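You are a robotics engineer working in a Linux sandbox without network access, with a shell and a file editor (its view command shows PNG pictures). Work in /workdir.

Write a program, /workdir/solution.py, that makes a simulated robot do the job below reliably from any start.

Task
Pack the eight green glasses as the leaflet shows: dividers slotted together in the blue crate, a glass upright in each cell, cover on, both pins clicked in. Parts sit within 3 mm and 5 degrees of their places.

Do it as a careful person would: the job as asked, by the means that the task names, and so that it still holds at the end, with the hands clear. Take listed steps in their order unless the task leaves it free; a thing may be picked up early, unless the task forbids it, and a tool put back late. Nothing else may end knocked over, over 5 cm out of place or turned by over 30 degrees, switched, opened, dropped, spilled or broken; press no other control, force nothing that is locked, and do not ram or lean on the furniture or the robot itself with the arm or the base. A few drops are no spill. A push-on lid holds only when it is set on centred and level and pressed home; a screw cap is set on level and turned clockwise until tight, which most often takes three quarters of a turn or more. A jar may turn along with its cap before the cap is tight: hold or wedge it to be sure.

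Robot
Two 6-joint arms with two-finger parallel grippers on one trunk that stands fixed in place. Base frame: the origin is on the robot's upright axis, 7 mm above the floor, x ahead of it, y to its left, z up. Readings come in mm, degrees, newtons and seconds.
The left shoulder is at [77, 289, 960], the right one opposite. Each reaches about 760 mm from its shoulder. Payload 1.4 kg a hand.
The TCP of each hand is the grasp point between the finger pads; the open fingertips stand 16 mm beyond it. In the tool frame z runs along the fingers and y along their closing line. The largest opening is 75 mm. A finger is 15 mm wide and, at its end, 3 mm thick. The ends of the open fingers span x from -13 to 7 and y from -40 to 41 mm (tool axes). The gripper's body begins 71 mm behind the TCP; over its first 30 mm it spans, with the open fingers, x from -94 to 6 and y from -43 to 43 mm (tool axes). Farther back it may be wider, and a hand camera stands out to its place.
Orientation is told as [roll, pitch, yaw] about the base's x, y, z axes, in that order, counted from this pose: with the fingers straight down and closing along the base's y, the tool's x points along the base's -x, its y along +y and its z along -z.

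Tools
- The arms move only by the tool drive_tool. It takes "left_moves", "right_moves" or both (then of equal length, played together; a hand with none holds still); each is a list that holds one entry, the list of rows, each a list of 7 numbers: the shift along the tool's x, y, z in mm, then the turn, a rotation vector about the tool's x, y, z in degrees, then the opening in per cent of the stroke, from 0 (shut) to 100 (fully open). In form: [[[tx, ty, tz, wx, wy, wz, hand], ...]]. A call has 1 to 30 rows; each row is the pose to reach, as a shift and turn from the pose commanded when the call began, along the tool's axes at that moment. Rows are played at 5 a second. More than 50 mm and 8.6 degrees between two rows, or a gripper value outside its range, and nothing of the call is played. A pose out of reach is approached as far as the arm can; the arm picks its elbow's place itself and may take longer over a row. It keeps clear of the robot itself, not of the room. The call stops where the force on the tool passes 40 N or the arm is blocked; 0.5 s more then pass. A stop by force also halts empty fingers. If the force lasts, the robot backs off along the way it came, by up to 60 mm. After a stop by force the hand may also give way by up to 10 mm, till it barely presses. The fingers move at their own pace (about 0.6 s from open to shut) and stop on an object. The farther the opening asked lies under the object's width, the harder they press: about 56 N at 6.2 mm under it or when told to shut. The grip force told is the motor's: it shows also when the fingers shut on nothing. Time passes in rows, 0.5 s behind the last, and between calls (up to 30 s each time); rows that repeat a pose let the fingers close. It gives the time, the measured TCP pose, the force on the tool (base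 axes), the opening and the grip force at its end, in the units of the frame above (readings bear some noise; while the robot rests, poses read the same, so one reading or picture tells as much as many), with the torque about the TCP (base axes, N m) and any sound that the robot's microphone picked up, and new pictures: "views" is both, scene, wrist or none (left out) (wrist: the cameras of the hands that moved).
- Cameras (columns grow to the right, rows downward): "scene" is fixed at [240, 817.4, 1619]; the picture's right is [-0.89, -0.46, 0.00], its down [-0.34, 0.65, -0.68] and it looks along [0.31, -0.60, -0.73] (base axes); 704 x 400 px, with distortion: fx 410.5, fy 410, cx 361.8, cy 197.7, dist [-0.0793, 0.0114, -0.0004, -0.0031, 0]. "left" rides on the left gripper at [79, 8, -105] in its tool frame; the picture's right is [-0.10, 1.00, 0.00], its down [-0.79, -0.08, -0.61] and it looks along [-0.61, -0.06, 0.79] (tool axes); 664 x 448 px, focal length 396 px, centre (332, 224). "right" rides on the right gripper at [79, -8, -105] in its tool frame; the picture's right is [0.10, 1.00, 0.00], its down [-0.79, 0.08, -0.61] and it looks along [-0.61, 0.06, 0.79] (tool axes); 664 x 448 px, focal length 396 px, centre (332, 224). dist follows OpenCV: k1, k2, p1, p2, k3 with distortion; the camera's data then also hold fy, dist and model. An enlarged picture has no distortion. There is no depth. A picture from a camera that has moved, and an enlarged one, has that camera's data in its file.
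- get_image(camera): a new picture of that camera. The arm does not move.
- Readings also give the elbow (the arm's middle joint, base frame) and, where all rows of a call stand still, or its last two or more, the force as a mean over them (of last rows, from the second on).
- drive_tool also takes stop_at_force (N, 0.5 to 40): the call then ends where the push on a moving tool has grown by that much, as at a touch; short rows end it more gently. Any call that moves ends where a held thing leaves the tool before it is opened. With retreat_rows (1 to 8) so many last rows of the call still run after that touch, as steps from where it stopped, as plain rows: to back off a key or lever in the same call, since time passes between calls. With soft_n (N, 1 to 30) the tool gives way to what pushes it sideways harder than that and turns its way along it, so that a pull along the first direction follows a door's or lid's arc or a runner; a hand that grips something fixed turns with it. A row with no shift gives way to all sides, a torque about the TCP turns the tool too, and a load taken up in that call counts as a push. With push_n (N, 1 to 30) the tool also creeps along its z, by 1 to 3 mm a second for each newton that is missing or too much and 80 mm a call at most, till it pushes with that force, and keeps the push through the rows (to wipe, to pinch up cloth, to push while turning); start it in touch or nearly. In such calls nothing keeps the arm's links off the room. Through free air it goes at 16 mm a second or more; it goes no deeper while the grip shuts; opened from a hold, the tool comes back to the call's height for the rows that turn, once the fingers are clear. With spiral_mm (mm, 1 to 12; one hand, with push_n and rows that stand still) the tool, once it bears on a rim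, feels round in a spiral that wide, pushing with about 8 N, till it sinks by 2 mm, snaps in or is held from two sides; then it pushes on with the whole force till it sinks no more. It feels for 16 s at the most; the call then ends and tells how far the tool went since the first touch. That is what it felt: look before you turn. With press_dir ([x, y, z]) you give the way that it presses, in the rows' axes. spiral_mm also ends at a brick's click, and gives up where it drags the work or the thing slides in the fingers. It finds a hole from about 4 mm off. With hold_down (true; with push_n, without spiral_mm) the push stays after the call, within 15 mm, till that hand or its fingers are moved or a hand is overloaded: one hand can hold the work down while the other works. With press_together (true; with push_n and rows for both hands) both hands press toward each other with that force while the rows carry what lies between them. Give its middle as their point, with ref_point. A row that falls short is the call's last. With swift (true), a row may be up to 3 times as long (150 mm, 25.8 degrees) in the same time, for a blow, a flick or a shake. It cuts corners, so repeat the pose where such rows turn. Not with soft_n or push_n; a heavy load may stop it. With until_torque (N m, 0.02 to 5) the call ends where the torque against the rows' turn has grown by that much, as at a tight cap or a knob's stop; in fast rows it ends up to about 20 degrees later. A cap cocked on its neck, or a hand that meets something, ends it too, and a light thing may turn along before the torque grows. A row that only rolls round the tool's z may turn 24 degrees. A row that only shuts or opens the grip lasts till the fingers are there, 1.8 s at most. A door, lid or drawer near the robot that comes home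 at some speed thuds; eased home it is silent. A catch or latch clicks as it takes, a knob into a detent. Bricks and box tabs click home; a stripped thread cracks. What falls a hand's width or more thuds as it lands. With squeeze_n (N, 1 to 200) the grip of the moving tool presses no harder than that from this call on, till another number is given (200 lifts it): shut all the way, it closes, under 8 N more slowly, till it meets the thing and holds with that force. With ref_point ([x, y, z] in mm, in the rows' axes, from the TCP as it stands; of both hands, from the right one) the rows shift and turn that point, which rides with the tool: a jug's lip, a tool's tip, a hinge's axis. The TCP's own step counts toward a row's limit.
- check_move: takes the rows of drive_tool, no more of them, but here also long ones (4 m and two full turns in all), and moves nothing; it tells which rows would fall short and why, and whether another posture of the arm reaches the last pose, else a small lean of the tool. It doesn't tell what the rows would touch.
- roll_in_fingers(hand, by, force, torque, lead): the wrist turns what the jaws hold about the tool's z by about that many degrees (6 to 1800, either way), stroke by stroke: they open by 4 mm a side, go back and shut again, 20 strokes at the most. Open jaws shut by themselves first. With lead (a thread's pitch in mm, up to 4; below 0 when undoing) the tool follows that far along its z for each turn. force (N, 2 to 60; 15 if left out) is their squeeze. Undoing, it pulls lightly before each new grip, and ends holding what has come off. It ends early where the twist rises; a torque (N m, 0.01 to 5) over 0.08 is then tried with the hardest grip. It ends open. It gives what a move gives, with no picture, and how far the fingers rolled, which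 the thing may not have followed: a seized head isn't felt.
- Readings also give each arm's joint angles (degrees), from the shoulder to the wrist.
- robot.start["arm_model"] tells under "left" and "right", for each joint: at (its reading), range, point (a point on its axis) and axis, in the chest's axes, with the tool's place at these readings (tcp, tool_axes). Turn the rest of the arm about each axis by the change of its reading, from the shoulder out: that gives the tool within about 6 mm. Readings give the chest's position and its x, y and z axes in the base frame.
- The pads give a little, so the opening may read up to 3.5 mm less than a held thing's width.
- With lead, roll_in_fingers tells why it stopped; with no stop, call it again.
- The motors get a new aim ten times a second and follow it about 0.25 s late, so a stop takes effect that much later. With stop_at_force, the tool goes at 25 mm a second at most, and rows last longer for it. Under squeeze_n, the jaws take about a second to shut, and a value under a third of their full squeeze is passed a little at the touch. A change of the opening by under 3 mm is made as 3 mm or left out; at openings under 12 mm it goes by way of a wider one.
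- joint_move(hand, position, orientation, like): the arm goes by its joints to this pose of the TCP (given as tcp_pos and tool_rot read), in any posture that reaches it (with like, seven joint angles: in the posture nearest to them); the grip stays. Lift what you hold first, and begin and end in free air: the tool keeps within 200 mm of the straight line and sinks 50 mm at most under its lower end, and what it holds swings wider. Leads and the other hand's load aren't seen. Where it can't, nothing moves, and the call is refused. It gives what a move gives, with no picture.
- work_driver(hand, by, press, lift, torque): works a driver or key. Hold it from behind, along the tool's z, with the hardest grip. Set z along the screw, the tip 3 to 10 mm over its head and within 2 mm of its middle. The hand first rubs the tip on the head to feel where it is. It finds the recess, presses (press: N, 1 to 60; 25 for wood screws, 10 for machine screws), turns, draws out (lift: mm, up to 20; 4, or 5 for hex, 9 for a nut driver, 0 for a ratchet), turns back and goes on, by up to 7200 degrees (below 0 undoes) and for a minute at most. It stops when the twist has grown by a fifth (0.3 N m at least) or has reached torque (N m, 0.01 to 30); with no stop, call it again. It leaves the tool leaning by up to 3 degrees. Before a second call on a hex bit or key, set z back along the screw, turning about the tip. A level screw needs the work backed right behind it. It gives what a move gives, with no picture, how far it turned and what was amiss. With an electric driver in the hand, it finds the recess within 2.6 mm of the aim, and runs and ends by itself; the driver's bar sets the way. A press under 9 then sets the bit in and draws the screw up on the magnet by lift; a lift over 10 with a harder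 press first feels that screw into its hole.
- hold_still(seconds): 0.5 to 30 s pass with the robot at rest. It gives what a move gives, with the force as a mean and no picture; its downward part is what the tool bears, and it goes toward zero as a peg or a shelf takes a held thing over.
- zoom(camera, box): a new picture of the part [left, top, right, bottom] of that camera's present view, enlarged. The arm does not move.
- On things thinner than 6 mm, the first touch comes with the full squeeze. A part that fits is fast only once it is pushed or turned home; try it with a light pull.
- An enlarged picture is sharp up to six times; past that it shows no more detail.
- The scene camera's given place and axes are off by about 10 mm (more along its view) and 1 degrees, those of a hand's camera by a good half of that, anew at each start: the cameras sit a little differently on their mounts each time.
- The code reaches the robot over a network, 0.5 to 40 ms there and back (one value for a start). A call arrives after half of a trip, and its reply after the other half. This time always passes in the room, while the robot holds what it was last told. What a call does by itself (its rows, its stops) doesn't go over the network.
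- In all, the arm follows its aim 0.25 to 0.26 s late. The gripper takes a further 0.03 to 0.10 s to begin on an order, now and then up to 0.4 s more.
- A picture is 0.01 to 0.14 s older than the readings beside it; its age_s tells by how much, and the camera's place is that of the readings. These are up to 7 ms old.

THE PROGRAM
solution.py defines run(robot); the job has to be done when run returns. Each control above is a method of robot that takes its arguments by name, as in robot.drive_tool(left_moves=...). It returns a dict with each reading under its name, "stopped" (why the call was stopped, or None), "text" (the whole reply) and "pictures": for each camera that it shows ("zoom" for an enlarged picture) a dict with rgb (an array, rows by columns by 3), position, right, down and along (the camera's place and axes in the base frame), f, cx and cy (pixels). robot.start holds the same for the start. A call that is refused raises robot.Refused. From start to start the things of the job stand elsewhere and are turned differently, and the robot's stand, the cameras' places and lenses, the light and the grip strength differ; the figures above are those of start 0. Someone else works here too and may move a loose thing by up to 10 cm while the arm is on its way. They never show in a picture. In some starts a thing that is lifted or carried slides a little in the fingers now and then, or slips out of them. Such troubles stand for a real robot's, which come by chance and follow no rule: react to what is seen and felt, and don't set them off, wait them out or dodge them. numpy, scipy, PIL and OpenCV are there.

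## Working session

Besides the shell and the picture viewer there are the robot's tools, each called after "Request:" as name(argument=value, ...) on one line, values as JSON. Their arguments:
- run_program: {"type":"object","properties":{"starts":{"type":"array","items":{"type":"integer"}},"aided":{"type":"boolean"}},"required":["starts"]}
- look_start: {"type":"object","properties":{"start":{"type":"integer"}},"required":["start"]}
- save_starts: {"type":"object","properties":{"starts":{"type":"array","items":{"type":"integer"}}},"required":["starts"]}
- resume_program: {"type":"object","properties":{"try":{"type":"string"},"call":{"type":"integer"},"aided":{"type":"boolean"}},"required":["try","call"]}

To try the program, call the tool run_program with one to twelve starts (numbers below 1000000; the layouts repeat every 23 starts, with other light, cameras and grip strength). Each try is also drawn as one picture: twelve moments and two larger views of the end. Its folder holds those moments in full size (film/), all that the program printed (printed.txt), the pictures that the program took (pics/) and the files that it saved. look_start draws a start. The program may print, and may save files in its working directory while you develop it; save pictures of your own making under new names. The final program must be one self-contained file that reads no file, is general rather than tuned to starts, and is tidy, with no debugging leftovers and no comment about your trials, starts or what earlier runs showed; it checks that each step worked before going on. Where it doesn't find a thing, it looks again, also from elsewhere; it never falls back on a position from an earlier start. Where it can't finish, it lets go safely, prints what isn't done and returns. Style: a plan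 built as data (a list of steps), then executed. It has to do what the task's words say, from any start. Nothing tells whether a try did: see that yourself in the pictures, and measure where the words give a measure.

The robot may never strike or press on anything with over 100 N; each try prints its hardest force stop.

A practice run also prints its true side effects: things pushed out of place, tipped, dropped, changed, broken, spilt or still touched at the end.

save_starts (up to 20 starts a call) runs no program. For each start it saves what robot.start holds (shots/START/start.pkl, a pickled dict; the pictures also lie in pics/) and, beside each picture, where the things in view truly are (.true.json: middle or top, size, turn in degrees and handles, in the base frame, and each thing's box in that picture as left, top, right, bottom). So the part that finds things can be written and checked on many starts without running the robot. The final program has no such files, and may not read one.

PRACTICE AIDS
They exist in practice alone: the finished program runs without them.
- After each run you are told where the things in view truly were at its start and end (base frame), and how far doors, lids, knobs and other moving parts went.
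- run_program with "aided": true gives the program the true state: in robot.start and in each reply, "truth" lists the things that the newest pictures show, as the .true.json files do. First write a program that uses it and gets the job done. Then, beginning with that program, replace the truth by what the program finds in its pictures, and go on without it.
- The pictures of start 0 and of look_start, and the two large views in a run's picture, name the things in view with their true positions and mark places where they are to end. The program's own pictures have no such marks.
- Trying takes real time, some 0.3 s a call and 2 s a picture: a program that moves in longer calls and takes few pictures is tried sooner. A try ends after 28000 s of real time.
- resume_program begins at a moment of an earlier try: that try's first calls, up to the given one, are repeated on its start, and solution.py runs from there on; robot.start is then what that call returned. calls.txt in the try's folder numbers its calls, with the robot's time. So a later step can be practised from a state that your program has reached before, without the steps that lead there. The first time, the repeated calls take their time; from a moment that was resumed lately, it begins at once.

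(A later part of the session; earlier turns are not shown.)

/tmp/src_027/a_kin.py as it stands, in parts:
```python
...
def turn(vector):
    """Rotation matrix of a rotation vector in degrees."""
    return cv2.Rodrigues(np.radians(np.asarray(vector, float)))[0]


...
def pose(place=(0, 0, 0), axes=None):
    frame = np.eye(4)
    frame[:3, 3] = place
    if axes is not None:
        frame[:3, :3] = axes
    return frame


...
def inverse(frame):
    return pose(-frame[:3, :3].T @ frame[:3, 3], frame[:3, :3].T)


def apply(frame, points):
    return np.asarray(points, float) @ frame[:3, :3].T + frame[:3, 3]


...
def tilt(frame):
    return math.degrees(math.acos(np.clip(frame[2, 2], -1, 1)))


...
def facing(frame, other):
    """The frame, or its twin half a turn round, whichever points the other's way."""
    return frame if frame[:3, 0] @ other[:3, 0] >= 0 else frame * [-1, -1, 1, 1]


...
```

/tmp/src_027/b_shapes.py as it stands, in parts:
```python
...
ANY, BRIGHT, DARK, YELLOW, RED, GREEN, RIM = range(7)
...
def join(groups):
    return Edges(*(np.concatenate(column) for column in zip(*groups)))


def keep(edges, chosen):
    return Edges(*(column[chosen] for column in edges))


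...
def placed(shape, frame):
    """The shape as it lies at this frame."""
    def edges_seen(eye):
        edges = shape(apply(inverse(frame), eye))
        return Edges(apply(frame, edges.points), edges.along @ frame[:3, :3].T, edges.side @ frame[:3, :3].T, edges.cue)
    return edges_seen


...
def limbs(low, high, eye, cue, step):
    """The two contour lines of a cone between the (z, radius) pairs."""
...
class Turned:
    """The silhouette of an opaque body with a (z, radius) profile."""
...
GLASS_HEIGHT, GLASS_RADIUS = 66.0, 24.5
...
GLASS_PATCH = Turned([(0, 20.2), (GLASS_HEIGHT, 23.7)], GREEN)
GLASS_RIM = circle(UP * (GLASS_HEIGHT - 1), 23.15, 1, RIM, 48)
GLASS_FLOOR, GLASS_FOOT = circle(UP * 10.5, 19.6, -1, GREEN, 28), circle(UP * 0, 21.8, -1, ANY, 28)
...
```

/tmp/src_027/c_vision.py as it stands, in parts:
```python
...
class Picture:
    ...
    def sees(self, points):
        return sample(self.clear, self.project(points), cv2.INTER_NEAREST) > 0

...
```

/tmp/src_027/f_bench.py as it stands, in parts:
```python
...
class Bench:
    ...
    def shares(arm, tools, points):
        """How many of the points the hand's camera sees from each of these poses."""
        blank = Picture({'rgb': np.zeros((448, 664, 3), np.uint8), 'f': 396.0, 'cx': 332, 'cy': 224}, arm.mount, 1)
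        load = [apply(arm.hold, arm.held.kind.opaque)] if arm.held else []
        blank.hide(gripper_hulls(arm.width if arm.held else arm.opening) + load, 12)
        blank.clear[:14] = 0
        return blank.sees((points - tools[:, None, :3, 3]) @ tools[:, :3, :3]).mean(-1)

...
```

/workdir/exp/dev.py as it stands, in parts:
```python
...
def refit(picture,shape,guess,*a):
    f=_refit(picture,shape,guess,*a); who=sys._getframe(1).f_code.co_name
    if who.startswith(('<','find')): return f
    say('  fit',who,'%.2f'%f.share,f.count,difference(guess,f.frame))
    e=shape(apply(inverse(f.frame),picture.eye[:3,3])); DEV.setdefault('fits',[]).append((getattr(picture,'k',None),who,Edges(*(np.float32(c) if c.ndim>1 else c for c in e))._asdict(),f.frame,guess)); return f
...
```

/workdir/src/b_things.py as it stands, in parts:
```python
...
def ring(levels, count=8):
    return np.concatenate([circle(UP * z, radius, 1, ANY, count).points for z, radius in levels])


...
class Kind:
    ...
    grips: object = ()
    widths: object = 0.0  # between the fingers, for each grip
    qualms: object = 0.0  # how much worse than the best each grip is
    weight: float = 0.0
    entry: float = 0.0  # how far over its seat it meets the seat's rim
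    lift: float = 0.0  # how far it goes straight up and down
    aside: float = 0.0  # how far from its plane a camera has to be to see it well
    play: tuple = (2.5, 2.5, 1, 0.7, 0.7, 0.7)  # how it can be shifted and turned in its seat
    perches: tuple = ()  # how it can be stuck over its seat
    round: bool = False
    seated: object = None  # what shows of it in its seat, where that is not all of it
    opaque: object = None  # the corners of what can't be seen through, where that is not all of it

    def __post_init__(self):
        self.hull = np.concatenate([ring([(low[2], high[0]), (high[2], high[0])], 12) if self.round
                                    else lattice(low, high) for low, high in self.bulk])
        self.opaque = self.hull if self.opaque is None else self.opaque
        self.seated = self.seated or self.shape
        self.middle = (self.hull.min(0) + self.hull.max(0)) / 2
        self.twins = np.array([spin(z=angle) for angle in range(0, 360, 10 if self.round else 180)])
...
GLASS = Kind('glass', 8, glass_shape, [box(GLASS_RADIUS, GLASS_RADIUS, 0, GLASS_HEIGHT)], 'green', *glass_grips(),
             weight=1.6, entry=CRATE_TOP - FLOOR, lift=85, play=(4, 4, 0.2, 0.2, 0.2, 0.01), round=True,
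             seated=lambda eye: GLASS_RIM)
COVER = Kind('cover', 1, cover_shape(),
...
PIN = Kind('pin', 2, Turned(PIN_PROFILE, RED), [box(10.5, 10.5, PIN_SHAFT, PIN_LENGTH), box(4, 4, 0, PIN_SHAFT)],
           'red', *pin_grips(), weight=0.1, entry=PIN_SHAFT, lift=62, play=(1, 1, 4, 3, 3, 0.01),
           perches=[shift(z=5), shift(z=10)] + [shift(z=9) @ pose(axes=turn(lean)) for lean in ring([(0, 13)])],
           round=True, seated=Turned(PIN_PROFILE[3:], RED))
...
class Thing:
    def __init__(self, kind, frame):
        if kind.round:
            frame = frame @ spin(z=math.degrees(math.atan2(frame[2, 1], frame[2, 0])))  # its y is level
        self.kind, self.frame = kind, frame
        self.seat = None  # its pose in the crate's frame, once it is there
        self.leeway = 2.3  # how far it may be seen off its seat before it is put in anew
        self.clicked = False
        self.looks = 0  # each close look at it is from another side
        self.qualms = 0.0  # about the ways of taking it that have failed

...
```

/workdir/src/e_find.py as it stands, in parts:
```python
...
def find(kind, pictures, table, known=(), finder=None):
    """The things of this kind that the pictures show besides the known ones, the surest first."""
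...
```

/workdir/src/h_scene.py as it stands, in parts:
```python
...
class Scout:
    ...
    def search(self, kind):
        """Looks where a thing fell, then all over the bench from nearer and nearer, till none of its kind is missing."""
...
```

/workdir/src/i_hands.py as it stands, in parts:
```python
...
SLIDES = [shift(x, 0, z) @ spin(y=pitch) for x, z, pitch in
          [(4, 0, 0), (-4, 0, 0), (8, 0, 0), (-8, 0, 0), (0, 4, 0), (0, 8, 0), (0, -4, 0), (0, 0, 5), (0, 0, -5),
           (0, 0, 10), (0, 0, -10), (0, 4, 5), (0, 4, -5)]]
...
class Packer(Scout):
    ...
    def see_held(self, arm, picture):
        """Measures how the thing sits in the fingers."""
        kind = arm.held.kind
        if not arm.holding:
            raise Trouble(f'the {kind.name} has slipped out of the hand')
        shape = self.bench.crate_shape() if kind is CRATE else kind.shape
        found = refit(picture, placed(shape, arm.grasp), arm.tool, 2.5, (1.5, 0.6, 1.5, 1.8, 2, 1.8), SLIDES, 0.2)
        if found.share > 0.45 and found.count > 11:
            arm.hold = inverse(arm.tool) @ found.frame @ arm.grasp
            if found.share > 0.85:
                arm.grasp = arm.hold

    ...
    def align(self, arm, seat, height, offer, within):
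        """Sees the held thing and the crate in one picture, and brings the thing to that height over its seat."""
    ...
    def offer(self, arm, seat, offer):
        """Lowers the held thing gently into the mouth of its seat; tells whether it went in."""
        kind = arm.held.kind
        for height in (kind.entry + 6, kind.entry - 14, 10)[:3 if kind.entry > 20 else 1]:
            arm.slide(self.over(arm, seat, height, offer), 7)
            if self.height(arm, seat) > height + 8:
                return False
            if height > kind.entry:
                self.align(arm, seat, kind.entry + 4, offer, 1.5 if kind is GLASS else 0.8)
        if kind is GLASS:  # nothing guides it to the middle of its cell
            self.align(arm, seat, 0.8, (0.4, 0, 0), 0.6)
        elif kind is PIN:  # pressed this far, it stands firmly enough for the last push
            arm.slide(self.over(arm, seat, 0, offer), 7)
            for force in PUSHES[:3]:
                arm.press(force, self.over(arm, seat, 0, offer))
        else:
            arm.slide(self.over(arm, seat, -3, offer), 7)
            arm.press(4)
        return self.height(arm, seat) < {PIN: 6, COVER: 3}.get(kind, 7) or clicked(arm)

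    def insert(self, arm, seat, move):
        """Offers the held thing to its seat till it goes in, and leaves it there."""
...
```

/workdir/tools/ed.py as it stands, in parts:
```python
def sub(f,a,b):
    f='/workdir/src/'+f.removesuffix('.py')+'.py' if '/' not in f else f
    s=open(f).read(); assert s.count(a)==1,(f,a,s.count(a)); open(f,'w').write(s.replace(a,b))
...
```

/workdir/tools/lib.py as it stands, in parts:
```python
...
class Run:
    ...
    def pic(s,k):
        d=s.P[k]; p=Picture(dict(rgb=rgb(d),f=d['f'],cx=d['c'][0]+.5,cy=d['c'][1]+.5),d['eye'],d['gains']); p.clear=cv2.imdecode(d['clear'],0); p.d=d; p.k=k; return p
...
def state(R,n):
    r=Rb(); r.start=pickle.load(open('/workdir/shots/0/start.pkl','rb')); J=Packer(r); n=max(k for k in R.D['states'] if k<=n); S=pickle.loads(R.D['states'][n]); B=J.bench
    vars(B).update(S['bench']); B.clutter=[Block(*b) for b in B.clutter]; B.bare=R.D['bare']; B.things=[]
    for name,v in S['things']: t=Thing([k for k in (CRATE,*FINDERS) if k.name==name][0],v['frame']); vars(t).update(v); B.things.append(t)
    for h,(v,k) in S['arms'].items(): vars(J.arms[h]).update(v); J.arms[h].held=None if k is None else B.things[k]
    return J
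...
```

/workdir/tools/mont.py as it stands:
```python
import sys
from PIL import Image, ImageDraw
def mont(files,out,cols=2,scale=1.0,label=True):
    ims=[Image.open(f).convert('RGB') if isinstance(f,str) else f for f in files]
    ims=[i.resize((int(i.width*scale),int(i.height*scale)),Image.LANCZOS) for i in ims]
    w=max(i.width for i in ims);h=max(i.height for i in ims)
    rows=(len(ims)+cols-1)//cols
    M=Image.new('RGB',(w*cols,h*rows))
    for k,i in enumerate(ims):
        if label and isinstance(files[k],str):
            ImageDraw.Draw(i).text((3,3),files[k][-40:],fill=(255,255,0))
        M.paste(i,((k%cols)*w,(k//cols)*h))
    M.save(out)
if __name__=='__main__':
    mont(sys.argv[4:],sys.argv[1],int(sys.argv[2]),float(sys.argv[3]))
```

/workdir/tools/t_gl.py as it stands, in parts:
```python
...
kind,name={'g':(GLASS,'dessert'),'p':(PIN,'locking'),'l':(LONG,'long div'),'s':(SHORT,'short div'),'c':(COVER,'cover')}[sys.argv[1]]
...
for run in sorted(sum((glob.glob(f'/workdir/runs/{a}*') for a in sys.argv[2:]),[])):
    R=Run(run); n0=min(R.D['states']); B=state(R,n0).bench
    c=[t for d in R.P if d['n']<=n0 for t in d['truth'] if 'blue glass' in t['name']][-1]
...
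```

View /workdir/view/a.png

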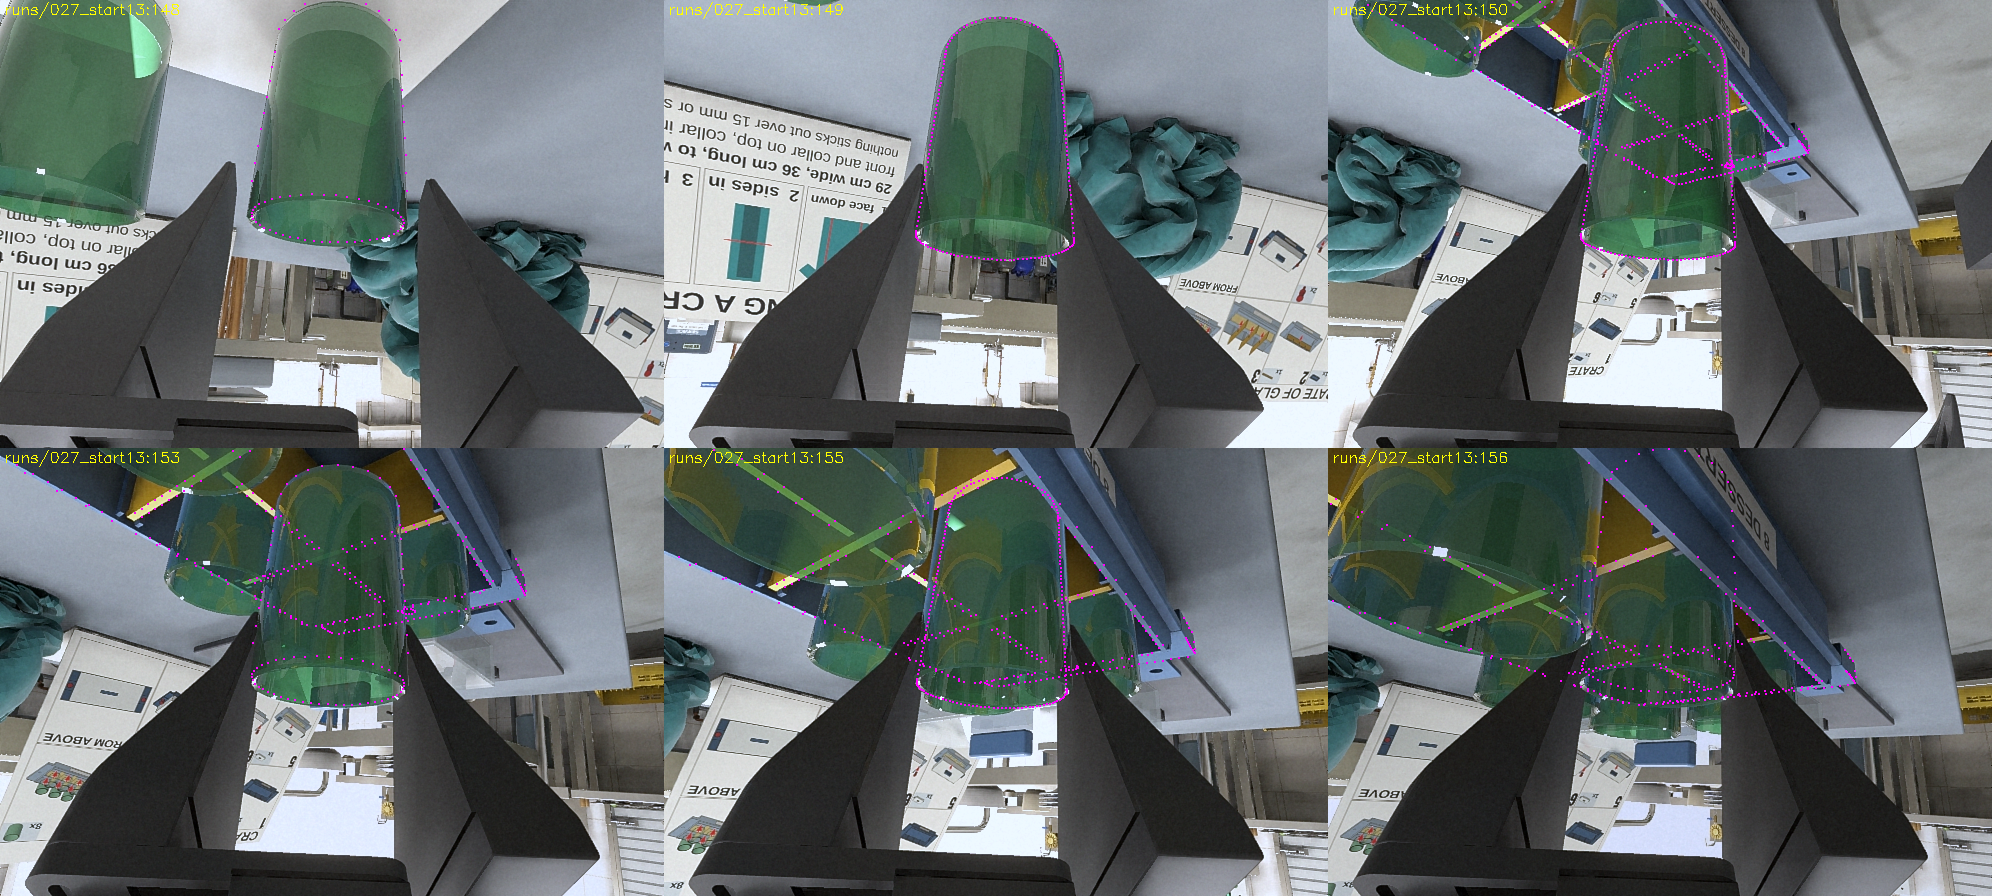

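```bash
cd /workdir && grep -n "def glass_shape" -B22 -A14 src/b_shapes.py; cat > tools/t_hold.py <<'EOF'
from lib import *
import re
def rel(d,C0,near):
    c=[t for t in d['truth'] if 'blue glass' in t['name']][0]; C=facing(pose((*c['centre'][:2],c['foot_top_z'][0]),turn((0,0,c['yaw']))),C0)
    return min((apply(inverse(C),t['centre']) for t in d['truth'] if 'dessert' in t['name']),key=lambda v:np.linalg.norm(v-near))
def policy(pics,deep,use,good,deepuse,free=(1.5,0.6,1.5,1.8,2,1.8),shape=None):
    grasp=hold=pics[0].d['hold']
    for p,dp in zip(pics,deep):
        tool=p.d['tool']
        f=refit(p,placed(shape or GLASS.shape,grasp),tool,2.5,free,SLIDES,0.2)
        if f.share>(deepuse if dp else use) and f.count>11:
            hold=inverse(tool)@f.frame@grasp
            if f.share>good: grasp=hold
    return hold
POL=eval(sys.argv[1]); A=[]
for run in sorted(sum((glob.glob(f'/workdir/runs/{a}*') for a in sys.argv[2:]),[])):
    R=Run(run)
    if 'states' not in R.D: continue
    for l in open(run+'/out.txt'):
        m=re.search(r'TAKE (\w+) (\w+).*lean (\d+).*grip (\d+)',l)
        if m: kind=m[2]; grip=int(m[4]); ks=[]
        m=re.search(r'p(\d+)\] +fit see_held',l)
        if m: ks.append(int(m[1]))
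        m=re.search(r'p(\d+)\] offer -> True.* (\S+)$',l)
        if m and kind=='glass':
            ko=int(m[1]); C=[f[3] for f in R.D['fits'] if f[1]=='see_crate' and f[0]<=ko][-1]; pics=[R.pic(k) for k in ks]
            deep=[i>1 and (inverse(C)@p.d['tool']@p.d['hold'])[2,3]<30 for i,p in enumerate(pics)]; row=[-55+5*grip]
            for pol in POL:
                L=inverse(C)@R.P[ko]['tool']@policy(pics,deep,*pol); mid=apply(L,GLASS.middle); row+=list(L[:3,:3].T@(rel(R.P[ko],C,mid)-mid))
            A.append(row)
A=np.array(A)
for i,pol in enumerate(POL):
    print(pol[:4])
    for lo,hi in ((-60,8),(8,18),(18,28),(28,90)):
        m=(A[:,0]>=lo)&(A[:,0]<hi); E=A[m,1+3*i:4+3*i]; print('  ',lo,m.sum(),E.mean(0),E.std(0))
EOF
(python3 tools/t_hold.py "[(.45,.85,.45),(.45,.85,.7)]" 026 027 > /tmp/o1 &  python3 tools/t_hold.py "[(.45,.7,.7),(.45,.6,.6)]" 026 027 > /tmp/o2; wait); cat /tmp/o1 /tmp/o2
```

```text
222-                         line((132.8, 0, 39.4), (132.8, 64, 39.4), (-1, 0, 0), BRIGHT)]), 0, 1)
223-    tabs = mirrored(join([line((165.2, 0, TAB), (165.2, TAB_WIDTH - 1, TAB), UP, ANY, 3),
224-                          line((COVER_LENGTH + 2, TAB_WIDTH, TAB), (164, TAB_WIDTH, TAB), UP, ANY)]), 0, 1)
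225-    holes = mirrored(circle(np.array([HOLE, 0, TAB]), 5.05, 1, BRIGHT, 16), 0)
226-    blocks = np.array([box(HANDLE_LENGTH, 7, COVER_HEIGHT, HANDLE_TOP), box(COVER_LENGTH, COVER_WIDTH, 0, 40)])
227-    return together([rounded(Boxy(top, blocks[:1]), 1.3), Boxy(join([tabs, holes]), blocks),
228-                     rounded(Plate([(-32, 44), (32, 44), (32, 62), (-32, 62)], 4, DARK), 2.9)])
229-
230-
231-def holder_shape():
232-    length, width, height = HOLDER_SIZE
233-    top = mirrored(join([line((0, width, height), (length - 2, width, height), UP, ANY),
234-                         line((length, 0, height), (length, width - 1, height), UP, ANY)]), 0, 1)
235-    edges = join([top, mirrored(circle(np.array([HOLDER_HOLE, 0, height]), 4.5, 1, BRIGHT, 16), 0)])
236-    return lambda eye: edges
237-
238-
239-GLASS_PATCH = Turned([(0, 20.2), (GLASS_HEIGHT, 23.7)], GREEN)
240-GLASS_RIM = circle(UP * (GLASS_HEIGHT - 1), 23.15, 1, RIM, 48)
241-GLASS_FLOOR, GLASS_FOOT = circle(UP * 10.5, 19.6, -1, GREEN, 28), circle(UP * 0, 21.8, -1, ANY, 28)
242-
243-
244:def glass_shape(eye):
245-    """The rim, the floor as far as it shows through the mouth, and the contour; from aside, the green patch."""
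246-    if eye[2] - GLASS_HEIGHT < 0.3 * math.hypot(eye[0], eye[1]):
247-        return GLASS_PATCH(eye)
248-    through = GLASS_FLOOR.points + (eye - GLASS_FLOOR.points) * (GLASS_HEIGHT - 10.5) / max(eye[2] - 10.5, 1)
249-    outer = ((GLASS_FOOT.points - eye) * GLASS_FOOT.side).sum(1) > 0.06 * eye[2]
250-    return join([GLASS_RIM, keep(GLASS_FLOOR, np.hypot(through[:, 0], through[:, 1]) < 20),
251-                 keep(GLASS_FOOT, outer == (eye[2] > 0))] + limbs((4, 22), (58, 24.3), eye, ANY, 6))
252-
253-
254-# One finger's outline in the tool frame, y counted outward from its pad.
255-FINGER_FRONT = np.array([(4.6, 0, 15.3), (4.6, 2.9, 16), (7.0, 5.5, -10.4), (7.7, 6.7, -17.4), (10.7, 16.8, -49.7),
256-                         (11.4, 19.6, -56.5), (12.4, 19.4, -67)])
257-FINGER_BACK = np.array([(4.6, 0, 15.3), (-4.6, 0, 15.3), (-10.2, 0, 11.1), (-21.8, 0, -3.7), (-43.5, 0, -37.7),
258-                        (-62, 0, -63)])
(0.45, 0.85, 0.45)
   -60 30 [-0.64 -0.01 -0.15] [0.58 0.61 0.54]
   8 33 [-0.62  0.12 -0.19] [1.06 0.71 0.65]
   18 42 [-0.89  0.02 -0.04] [1.51 0.55 0.75]
   28 36 [-0.27  0.17 -0.03] [2.12 0.49 0.85]
(0.45, 0.85, 0.7)
   -60 30 [-0.64 -0.01 -0.15] [0.57 0.61 0.49]
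   8 33 [-0.57  0.13 -0.27] [0.84 0.73 0.51]
   18 42 [-0.65  0.   -0.12] [0.72 0.55 0.44]
   28 36 [ 0.02  0.26 -0.15] [1.76 0.43 0.66]
(0.45, 0.7, 0.7)
   -60 30 [-0.66 -0.01 -0.13] [0.62 0.61 0.47]
   8 33 [-0.51  0.13 -0.25] [0.67 0.75 0.49]
   18 42 [-0.73 -0.01 -0.14] [0.73 0.56 0.44]
   28 36 [ 0.22  0.27 -0.3 ] [1.52 0.46 0.6 ]
(0.45, 0.6, 0.6)
   -60 30 [-0.65 -0.01 -0.18] [0.61 0.61 0.57]
   8 33 [-0.51  0.11 -0.29] [0.63 0.74 0.48]
   18 42 [-0.56 -0.02 -0.22] [0.79 0.56 0.46]
   28 36 [ 0.35  0.28 -0.37] [1.44 0.46 0.51]
```

```bash
cd /workdir && (python3 tools/t_hold.py "[(.6,.6,.6),(.65,.65,.65)]" 025 026 027 > /tmp/o1 &  python3 tools/t_hold.py "[(.62,.72,.62),(.62,.62,.62,(1,.6,1,1.2,1.4,1.2))]" 025 026 027 > /tmp/o2; wait); cat /tmp/o1 /tmp/o2
```

```text
(0.6, 0.6, 0.6)
   -60 53 [-0.58 -0.08 -0.11] [0.62 0.62 0.59]
   8 65 [-0.45  0.07 -0.21] [0.61 0.66 0.52]
   18 63 [-0.44 -0.   -0.15] [0.74 0.54 0.45]
   28 46 [ 0.12  0.19 -0.25] [1.53 0.58 0.55]
(0.65, 0.65, 0.65)
   -60 53 [-0.57 -0.08 -0.12] [0.63 0.62 0.59]
   8 65 [-0.44  0.07 -0.21] [0.61 0.66 0.52]
   18 63 [-0.53 -0.   -0.12] [0.7  0.54 0.42]
   28 46 [ 0.01  0.19 -0.12] [1.55 0.57 0.88]
(0.62, 0.72, 0.62)
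   -60 53 [-0.58 -0.08 -0.11] [0.62 0.62 0.57]
   8 65 [-0.46  0.06 -0.2 ] [0.63 0.65 0.51]
   18 63 [-0.55  0.01 -0.09] [0.73 0.54 0.43]
   28 46 [ 0.09  0.18 -0.11] [1.56 0.57 0.89]
(0.62, 0.62, 0.62, (1, 0.6, 1, 1.2, 1.4, 1.2))
   -60 53 [-0.59 -0.08 -0.09] [0.62 0.62 0.63]
   8 65 [-0.46  0.06 -0.2 ] [0.62 0.65 0.51]
   18 63 [-0.5   0.01 -0.11] [0.7  0.53 0.43]
   28 46 [-0.05  0.17 -0.16] [1.66 0.59 0.56]
```

```bash
cd /workdir && sed -e "s/if m and kind=='glass':/if m and kind=='glass' and grip>=17:/" -e "s/for lo,hi in ((-60,8),(8,18),(18,28),(28,90)):/for lo,hi in ((28,33),(33,38),(38,90)):/" -e "s/E.mean(0),E.std(0))/E.mean(0),E.std(0),E[:,0].round(1))/" tools/t_hold.py > tools/t_hold2.py && cat >> tools/lib.py <<'EOF'
def gshape(th,patch=None):
    def f(eye):
        if eye[2] - GLASS_HEIGHT < th * math.hypot(eye[0], eye[1]):
            return (patch or GLASS_PATCH)(eye)
        through = GLASS_FLOOR.points + (eye - GLASS_FLOOR.points) * (GLASS_HEIGHT - 10.5) / max(eye[2] - 10.5, 1)
        outer = ((GLASS_FOOT.points - eye) * GLASS_FOOT.side).sum(1) > 0.06 * eye[2]
        return join([GLASS_RIM, keep(GLASS_FLOOR, np.hypot(through[:, 0], through[:, 1]) < 20),
                 keep(GLASS_FOOT, outer == (eye[2] > 0))] + limbs((4, 22), (58, 24.3), eye, ANY, 6))
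    return f
FR=(1.5,0.6,1.5,1.8,2,1.8)
EOF
(python3 tools/t_hold2.py "[(.6,.6,.6),(.6,.6,.6,FR,gshape(0.))]" 025 026 027 > /tmp/o1 &  python3 tools/t_hold2.py "[(.6,.6,.6,FR,gshape(.18)),(.6,.6,.6,FR,gshape(.7))]" 025 026 027 > /tmp/o2; wait); cat /tmp/o1 /tmp/o2
```

```text
(0.6, 0.6, 0.6)
   28 18 [-1.1  -0.07 -0.18] [0.8  0.67 0.6 ] [-1.3 -0.8 -2.8 -0.5 -1.1 -3.2 -0.9 -1.7 -1.5 -0.7 -1.1 -0.9  0.1 -0.9 -1.1 -0.4 -0.5 -0.5]
   33 19 [ 0.6   0.37 -0.37] [1.45 0.49 0.54] [-0.1 -0.5 -0.1  2.3 -0.7 -1.6  2.2  1.7 -0.1 -0.6  2.3  2.1  2.1  2.  -0.4 -0.7 -1.1 -0.6  3.1]
   38 9 [ 1.52  0.31 -0.14] [0.9  0.34 0.41] [ 1.8  2.4  2.4  2.3 -0.2  1.5  1.9  0.2  1.3]
(0.6, 0.6, 0.6, (1.5, 0.6, 1.5, 1.8, 2, 1.8))
   28 18 [-1.1  -0.06 -0.17] [0.8  0.66 0.59] [-1.3 -0.8 -2.8 -0.5 -1.1 -3.2 -0.9 -1.6 -1.5 -0.7 -1.1 -0.9  0.1 -0.9 -1.1 -0.4 -0.5 -0.5]
   33 19 [-0.6   0.12 -0.21] [0.63 0.31 0.45] [-1.3 -0.5 -0.7  0.2 -0.7 -1.   0.1 -2.2 -0.8 -1.5 -0.2 -0.  -0.8  0.4 -0.2 -0.5 -1.3 -0.3 -0.1]
   38 9 [-0.64  0.24 -0.26] [0.56 0.36 0.31] [ 0.  -0.2 -0.4  0.2 -0.7 -1.  -0.8 -1.6 -1.1]
(0.6, 0.6, 0.6, (1.5, 0.6, 1.5, 1.8, 2, 1.8))
   28 18 [-1.1  -0.06 -0.17] [0.8  0.66 0.59] [-1.3 -0.8 -2.8 -0.5 -1.1 -3.2 -0.9 -1.6 -1.5 -0.7 -1.1 -0.9  0.1 -0.9 -1.1 -0.4 -0.5 -0.5]
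   33 19 [-0.6   0.12 -0.21] [0.63 0.31 0.45] [-1.3 -0.5 -0.7  0.2 -0.7 -1.   0.1 -2.2 -0.8 -1.5 -0.2 -0.  -0.8  0.4 -0.2 -0.5 -1.3 -0.3 -0.1]
   38 9 [ 1.31  0.25 -0.25] [1.08 0.4  0.37] [ 0.2  2.4  2.6  2.3 -0.7  1.5  1.9  0.2  1.3]
(0.6, 0.6, 0.6, (1.5, 0.6, 1.5, 1.8, 2, 1.8))
   28 18 [-0.96  0.06 -0.31] [0.88 0.65 0.62] [-1.4  0.1 -2.5  0.1 -2.5 -1.7 -0.6 -1.4 -2.  -0.4 -1.1 -1.6  0.4 -0.2 -1.1  0.2 -1.1 -0.4]
   33 19 [ 0.85  0.41 -0.34] [1.34 0.48 0.67] [-0.1  1.1  0.4  2.3  0.7 -1.6  2.2  1.7  0.7 -0.2  2.3  2.1  2.1  2.  -0.3 -0.7 -1.1 -0.4  3.1]
   38 9 [ 1.52  0.31 -0.14] [0.9  0.34 0.41] [ 1.8  2.4  2.4  2.3 -0.2  1.5  1.9  0.2  1.3]
```

```bash
cd /workdir && (python3 tools/t_hold2.py "[(.6,.6,.6,FR,gshape(.7,Turned([(0, 20.7), (GLASS_HEIGHT, 24.2)], GREEN)))]" 025 026 027 > /tmp/o1 &  python3 tools/t_hold2.py "[(.6,.6,.6,FR,gshape(.7,Turned([(0, 19.7), (GLASS_HEIGHT, 23.2)], GREEN))),(.6,.6,.6,FR,gshape(.05))]" 025 026 027 > /tmp/o2; wait); cat /tmp/o1 /tmp/o2
```

```text
(0.6, 0.6, 0.6, (1.5, 0.6, 1.5, 1.8, 2, 1.8))
   28 18 [-2.15 -0.03  0.29] [1.12 0.76 0.72] [-1.5 -1.3 -3.5 -1.2 -3.3 -2.7 -1.3 -2.7 -2.5 -1.  -2.4 -2.5 -0.3 -1.9 -1.8 -5.3 -2.  -1.4]
   33 19 [-1.35  0.32  0.2 ] [1.3  0.48 0.65] [-2.4 -1.8 -2.6 -0.1 -1.4 -2.1  1.7 -2.1 -3.2 -2.1 -2.   1.1 -1.9 -0.7 -1.1 -1.7 -2.2 -2.   0.9]
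   38 9 [0.06 0.33 0.54] [0.81 0.3  0.65] [ 0.7  1.1 -0.2  1.1 -0.7  0.5 -0.2 -1.4 -0.3]
(0.6, 0.6, 0.6, (1.5, 0.6, 1.5, 1.8, 2, 1.8))
   28 18 [ 0.55 -0.   -0.85] [0.99 0.6  0.69] [-0.   0.1 -0.7  0.   2.5  1.3  0.4  1.7 -1.   0.7 -0.9 -0.2  1.3  1.8  0.   1.1  0.   1.6]
   33 19 [ 1.97  0.4  -0.79] [1.64 0.53 0.64] [ 2.7  1.1  1.2  3.1  2.8 -0.3  3.1 -2.1  0.7  2.2  3.4  3.   0.   4.2  0.4  3.2  1.4  3.4  4.1]
   38 9 [ 2.81  0.32 -0.66] [0.66 0.36 0.4 ] [3.3 3.2 3.3 3.8 2.2 2.5 2.8 1.5 2.5]
(0.6, 0.6, 0.6, (1.5, 0.6, 1.5, 1.8, 2, 1.8))
   28 18 [-1.1  -0.06 -0.17] [0.8  0.66 0.59] [-1.3 -0.8 -2.8 -0.5 -1.1 -3.2 -0.9 -1.6 -1.5 -0.7 -1.1 -0.9  0.1 -0.9 -1.1 -0.4 -0.5 -0.5]
   33 19 [-0.6   0.12 -0.21] [0.63 0.31 0.45] [-1.3 -0.5 -0.7  0.2 -0.7 -1.   0.1 -2.2 -0.8 -1.5 -0.2 -0.  -0.8  0.4 -0.2 -0.5 -1.3 -0.3 -0.1]
   38 9 [-0.73  0.26 -0.18] [0.67 0.36 0.26] [ 0.  -0.2 -0.4  0.2 -0.7 -1.9 -0.8 -1.6 -1.1]
```

```bash
cd /workdir && cat > /tmp/e.py <<'EOF'
import sys; sys.path.insert(0,'tools')
from ed import *
sub('src/b_shapes.py',"Turned([(0, 20.2), (GLASS_HEIGHT, 23.7)], GREEN)","Turned([(0, 20.5), (GLASS_HEIGHT, 24.1)], GREEN)")
sub('src/b_shapes.py',"< 0.3 * math.hypot(eye[0], eye[1])","< 0.05 * math.hypot(eye[0], eye[1])")
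sub('src/b_things.py',"    perches: tuple = ()  # how it can be stuck over its seat\n","    perches: tuple = ()  # how it can be stuck over its seat\n    leeway: float = 2.3  # how far it may be seen off its seat before it is put in anew\n    shares: tuple = (0.45, 0.85)  # of its edges that must show in the hand for it to be seen, and to be seen well\n")
sub('src/b_things.py',"        self.leeway = 2.3  # how far it may be seen off its seat before it is put in anew\n","        self.leeway = kind.leeway\n")
sub('src/b_things.py',"             seated=lambda eye: GLASS_RIM)","             leeway=1.9, shares=(0.6, 0.6), seated=lambda eye: GLASS_RIM)")
sub('src/i_hands.py',"if found.share > 0.45 and found.count > 11:","if found.share > kind.shares[0] and found.count > 11:")
sub('src/i_hands.py',"if found.share > 0.85:","if found.share > kind.shares[1]:")
sub('src/i_hands.py',"self.align(arm, seat, 0.8, (0.4, 0, 0), 0.6)","self.align(arm, seat, 0.7, (0.9, 0, 0), 0.6)")
EOF
cat tools/ed.py; python3 /tmp/e.py; sed -i "s/R=Run(run); n0=min/R=Run(run)\n    if 'states' not in R.D: continue\n    n0=min/" tools/t_gl.py; python3 tools/t_gl.py p 025 027 03
```

```text
def sub(f,a,b):
    f='/workdir/src/'+f.removesuffix('.py')+'.py' if '/' not in f else f
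    s=open(f).read(); assert s.count(a)==1,(f,a,s.count(a)); open(f,'w').write(s.replace(a,b))
def between(f,a,z,b):
    f='/workdir/src/'+f.removesuffix('.py')+'.py' if '/' not in f else f
    s=open(f).read(); assert s.count(a)==1,(f,a,s.count(a)); i=s.index(a); j=s.index(z,i+1) if z else len(s); open(f,'w').write(s[:i]+b+s[j:])Traceback (most recent call last):
  File "/workdir/tools/t_gl.py", line 9, in <module>
    c=[t for d in R.P if d['n']<=n0 for t in d['truth'] if 'blue glass' in t['name']][-1]
      ~~~~~~~~~~~~~~~~~~~~~~~~~~~~~~~~~~~~~~~~~~~~~~~~~~~~~~~~~~~~~~~~~~~~~~~~~~~~~~~^^^^
IndexError: list index out of range
```

```bash
cd /workdir && cat > tools/t_pin2.py <<'EOF'
from lib import *
import lib
cases=[]
for run in sorted(sum((glob.glob(f'/workdir/runs/{a}*') for a in sys.argv[2:]),[])):
    R=Run(run)
    if 'states' not in R.D: continue
    B=state(R,min(R.D['states'])).bench; fitted={f[0] for f in R.D.get('fits',[])}
    for k,d in enumerate(R.P):
        if d['held'] or k in fitted or d['n']<min(R.D['states']): continue
        T=[t for t in d['truth'] or [] if 'locking' in t['name'] and t['tilt']>30 and np.linalg.norm(t['centre']-d['eye'][:3,3])<400]
        if T:
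            p=R.pic(k); T=[t for t in T if p.sees(np.array(t['centre'])+ring([(0,25)])).all()]
            if T: cases.append((run[-11:],k,p,B.table,T))
_refit=lib.refit
for margin in eval(sys.argv[1]):
    lib.refit=lambda *a:_refit(*a,margin)
    bad=[];n=0
    for r,k,p,table,T in cases:
        F=find(PIN,[p],table)
        for t in T:
            f=[f for f in F if np.linalg.norm(f.middle-t['centre'])<30]; n+=1
            if not f or abs(tilt(f[0].frame)-t['tilt'])>7: bad.append('%s:%d(%d:%s)'%(r,k,t['tilt'],f and round(tilt(f[0].frame))))
    print(margin,n,len(bad),*bad)
EOF
python3 tools/t_pin2.py "[0.06,0.12,0.2,0.9]" 02 03
```

```text
0.06 542 35 020_start13:81(94:[]) /020_start7:72(87:103) 021_start23:72(87:[]) 022_start40:94(118:106) 022_start40:95(118:107) 022_start40:126(118:107) 022_start40:130(118:108) /023_start7:71(87:[]) /025_start0:87(87:[]) /025_start0:95(87:104) 025_start10:213(87:105) /025_start2:95(87:[]) 026_start13:89(94:[]) 026_start17:90(118:108) 026_start17:100(87:[]) 026_start17:123(118:[]) 026_start17:202(118:107) 026_start18:232(87:105) 026_start18:239(87:74) 027_start11:259(87:70) 027_start11:356(87:71) 027_start11:400(87:71) 027_start11:544(87:70) 027_start11:642(87:105) 027_start11:688(87:71) 027_start11:730(87:70) 027_start11:836(87:71) 027_start11:925(87:70) 027_start11:997(87:71) 027_start11:1069(87:104) 027_start13:90(94:[]) 027_start13:190(94:104) 035_start26:34(87:[]) 038_start26:22(87:105) 038_start26:24(87:104)
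0.12 542 18 020_start13:81(94:[]) 021_start23:72(87:[]) 022_start40:94(118:106) 022_start40:95(118:107) 022_start40:126(118:107) 022_start40:130(118:108) /023_start7:71(87:[]) /025_start0:87(87:[]) /025_start2:95(87:[]) 026_start13:89(94:[]) 026_start17:90(118:108) 026_start17:100(87:[]) 026_start17:123(118:[]) 026_start17:202(118:107) 026_start18:239(87:74) 027_start13:90(94:[]) 027_start13:190(94:104) 035_start26:34(87:[])
0.2 542 17 020_start13:81(94:[]) 021_start23:72(87:[]) 022_start40:94(118:106) 022_start40:95(118:107) 022_start40:126(118:107) 022_start40:130(118:108) /023_start7:71(87:[]) /025_start0:87(87:[]) /025_start2:95(87:[]) 026_start13:89(94:[]) 026_start17:90(118:108) 026_start17:100(87:[]) 026_start17:123(118:[]) 026_start17:202(118:107) 026_start18:239(87:74) 027_start13:90(94:[]) 035_start26:34(87:[])
0.9 542 29 /020_start1:106(67:85) /020_start1:142(67:[]) 020_start13:81(94:[]) /020_start8:80(111:88) /020_start8:153(110:[]) 021_start23:72(87:[]) 022_start40:94(118:[]) 022_start40:95(118:5) 022_start40:126(118:[]) 022_start40:130(118:[]) /023_start1:83(67:86) /023_start1:141(67:[]) /023_start1:143(67:87) /023_start7:71(87:[]) /024_start1:90(67:[]) /024_start1:98(67:86) /024_start1:170(67:87) /024_start1:172(67:87) /024_start1:174(67:87) /024_start1:176(67:87) /025_start0:87(87:[]) /025_start2:95(87:[]) 026_start13:89(94:[]) 026_start17:90(118:[]) 026_start17:100(87:[]) 026_start17:123(118:[]) 026_start17:202(118:87) 027_start13:90(94:[]) 035_start26:34(87:[])
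```

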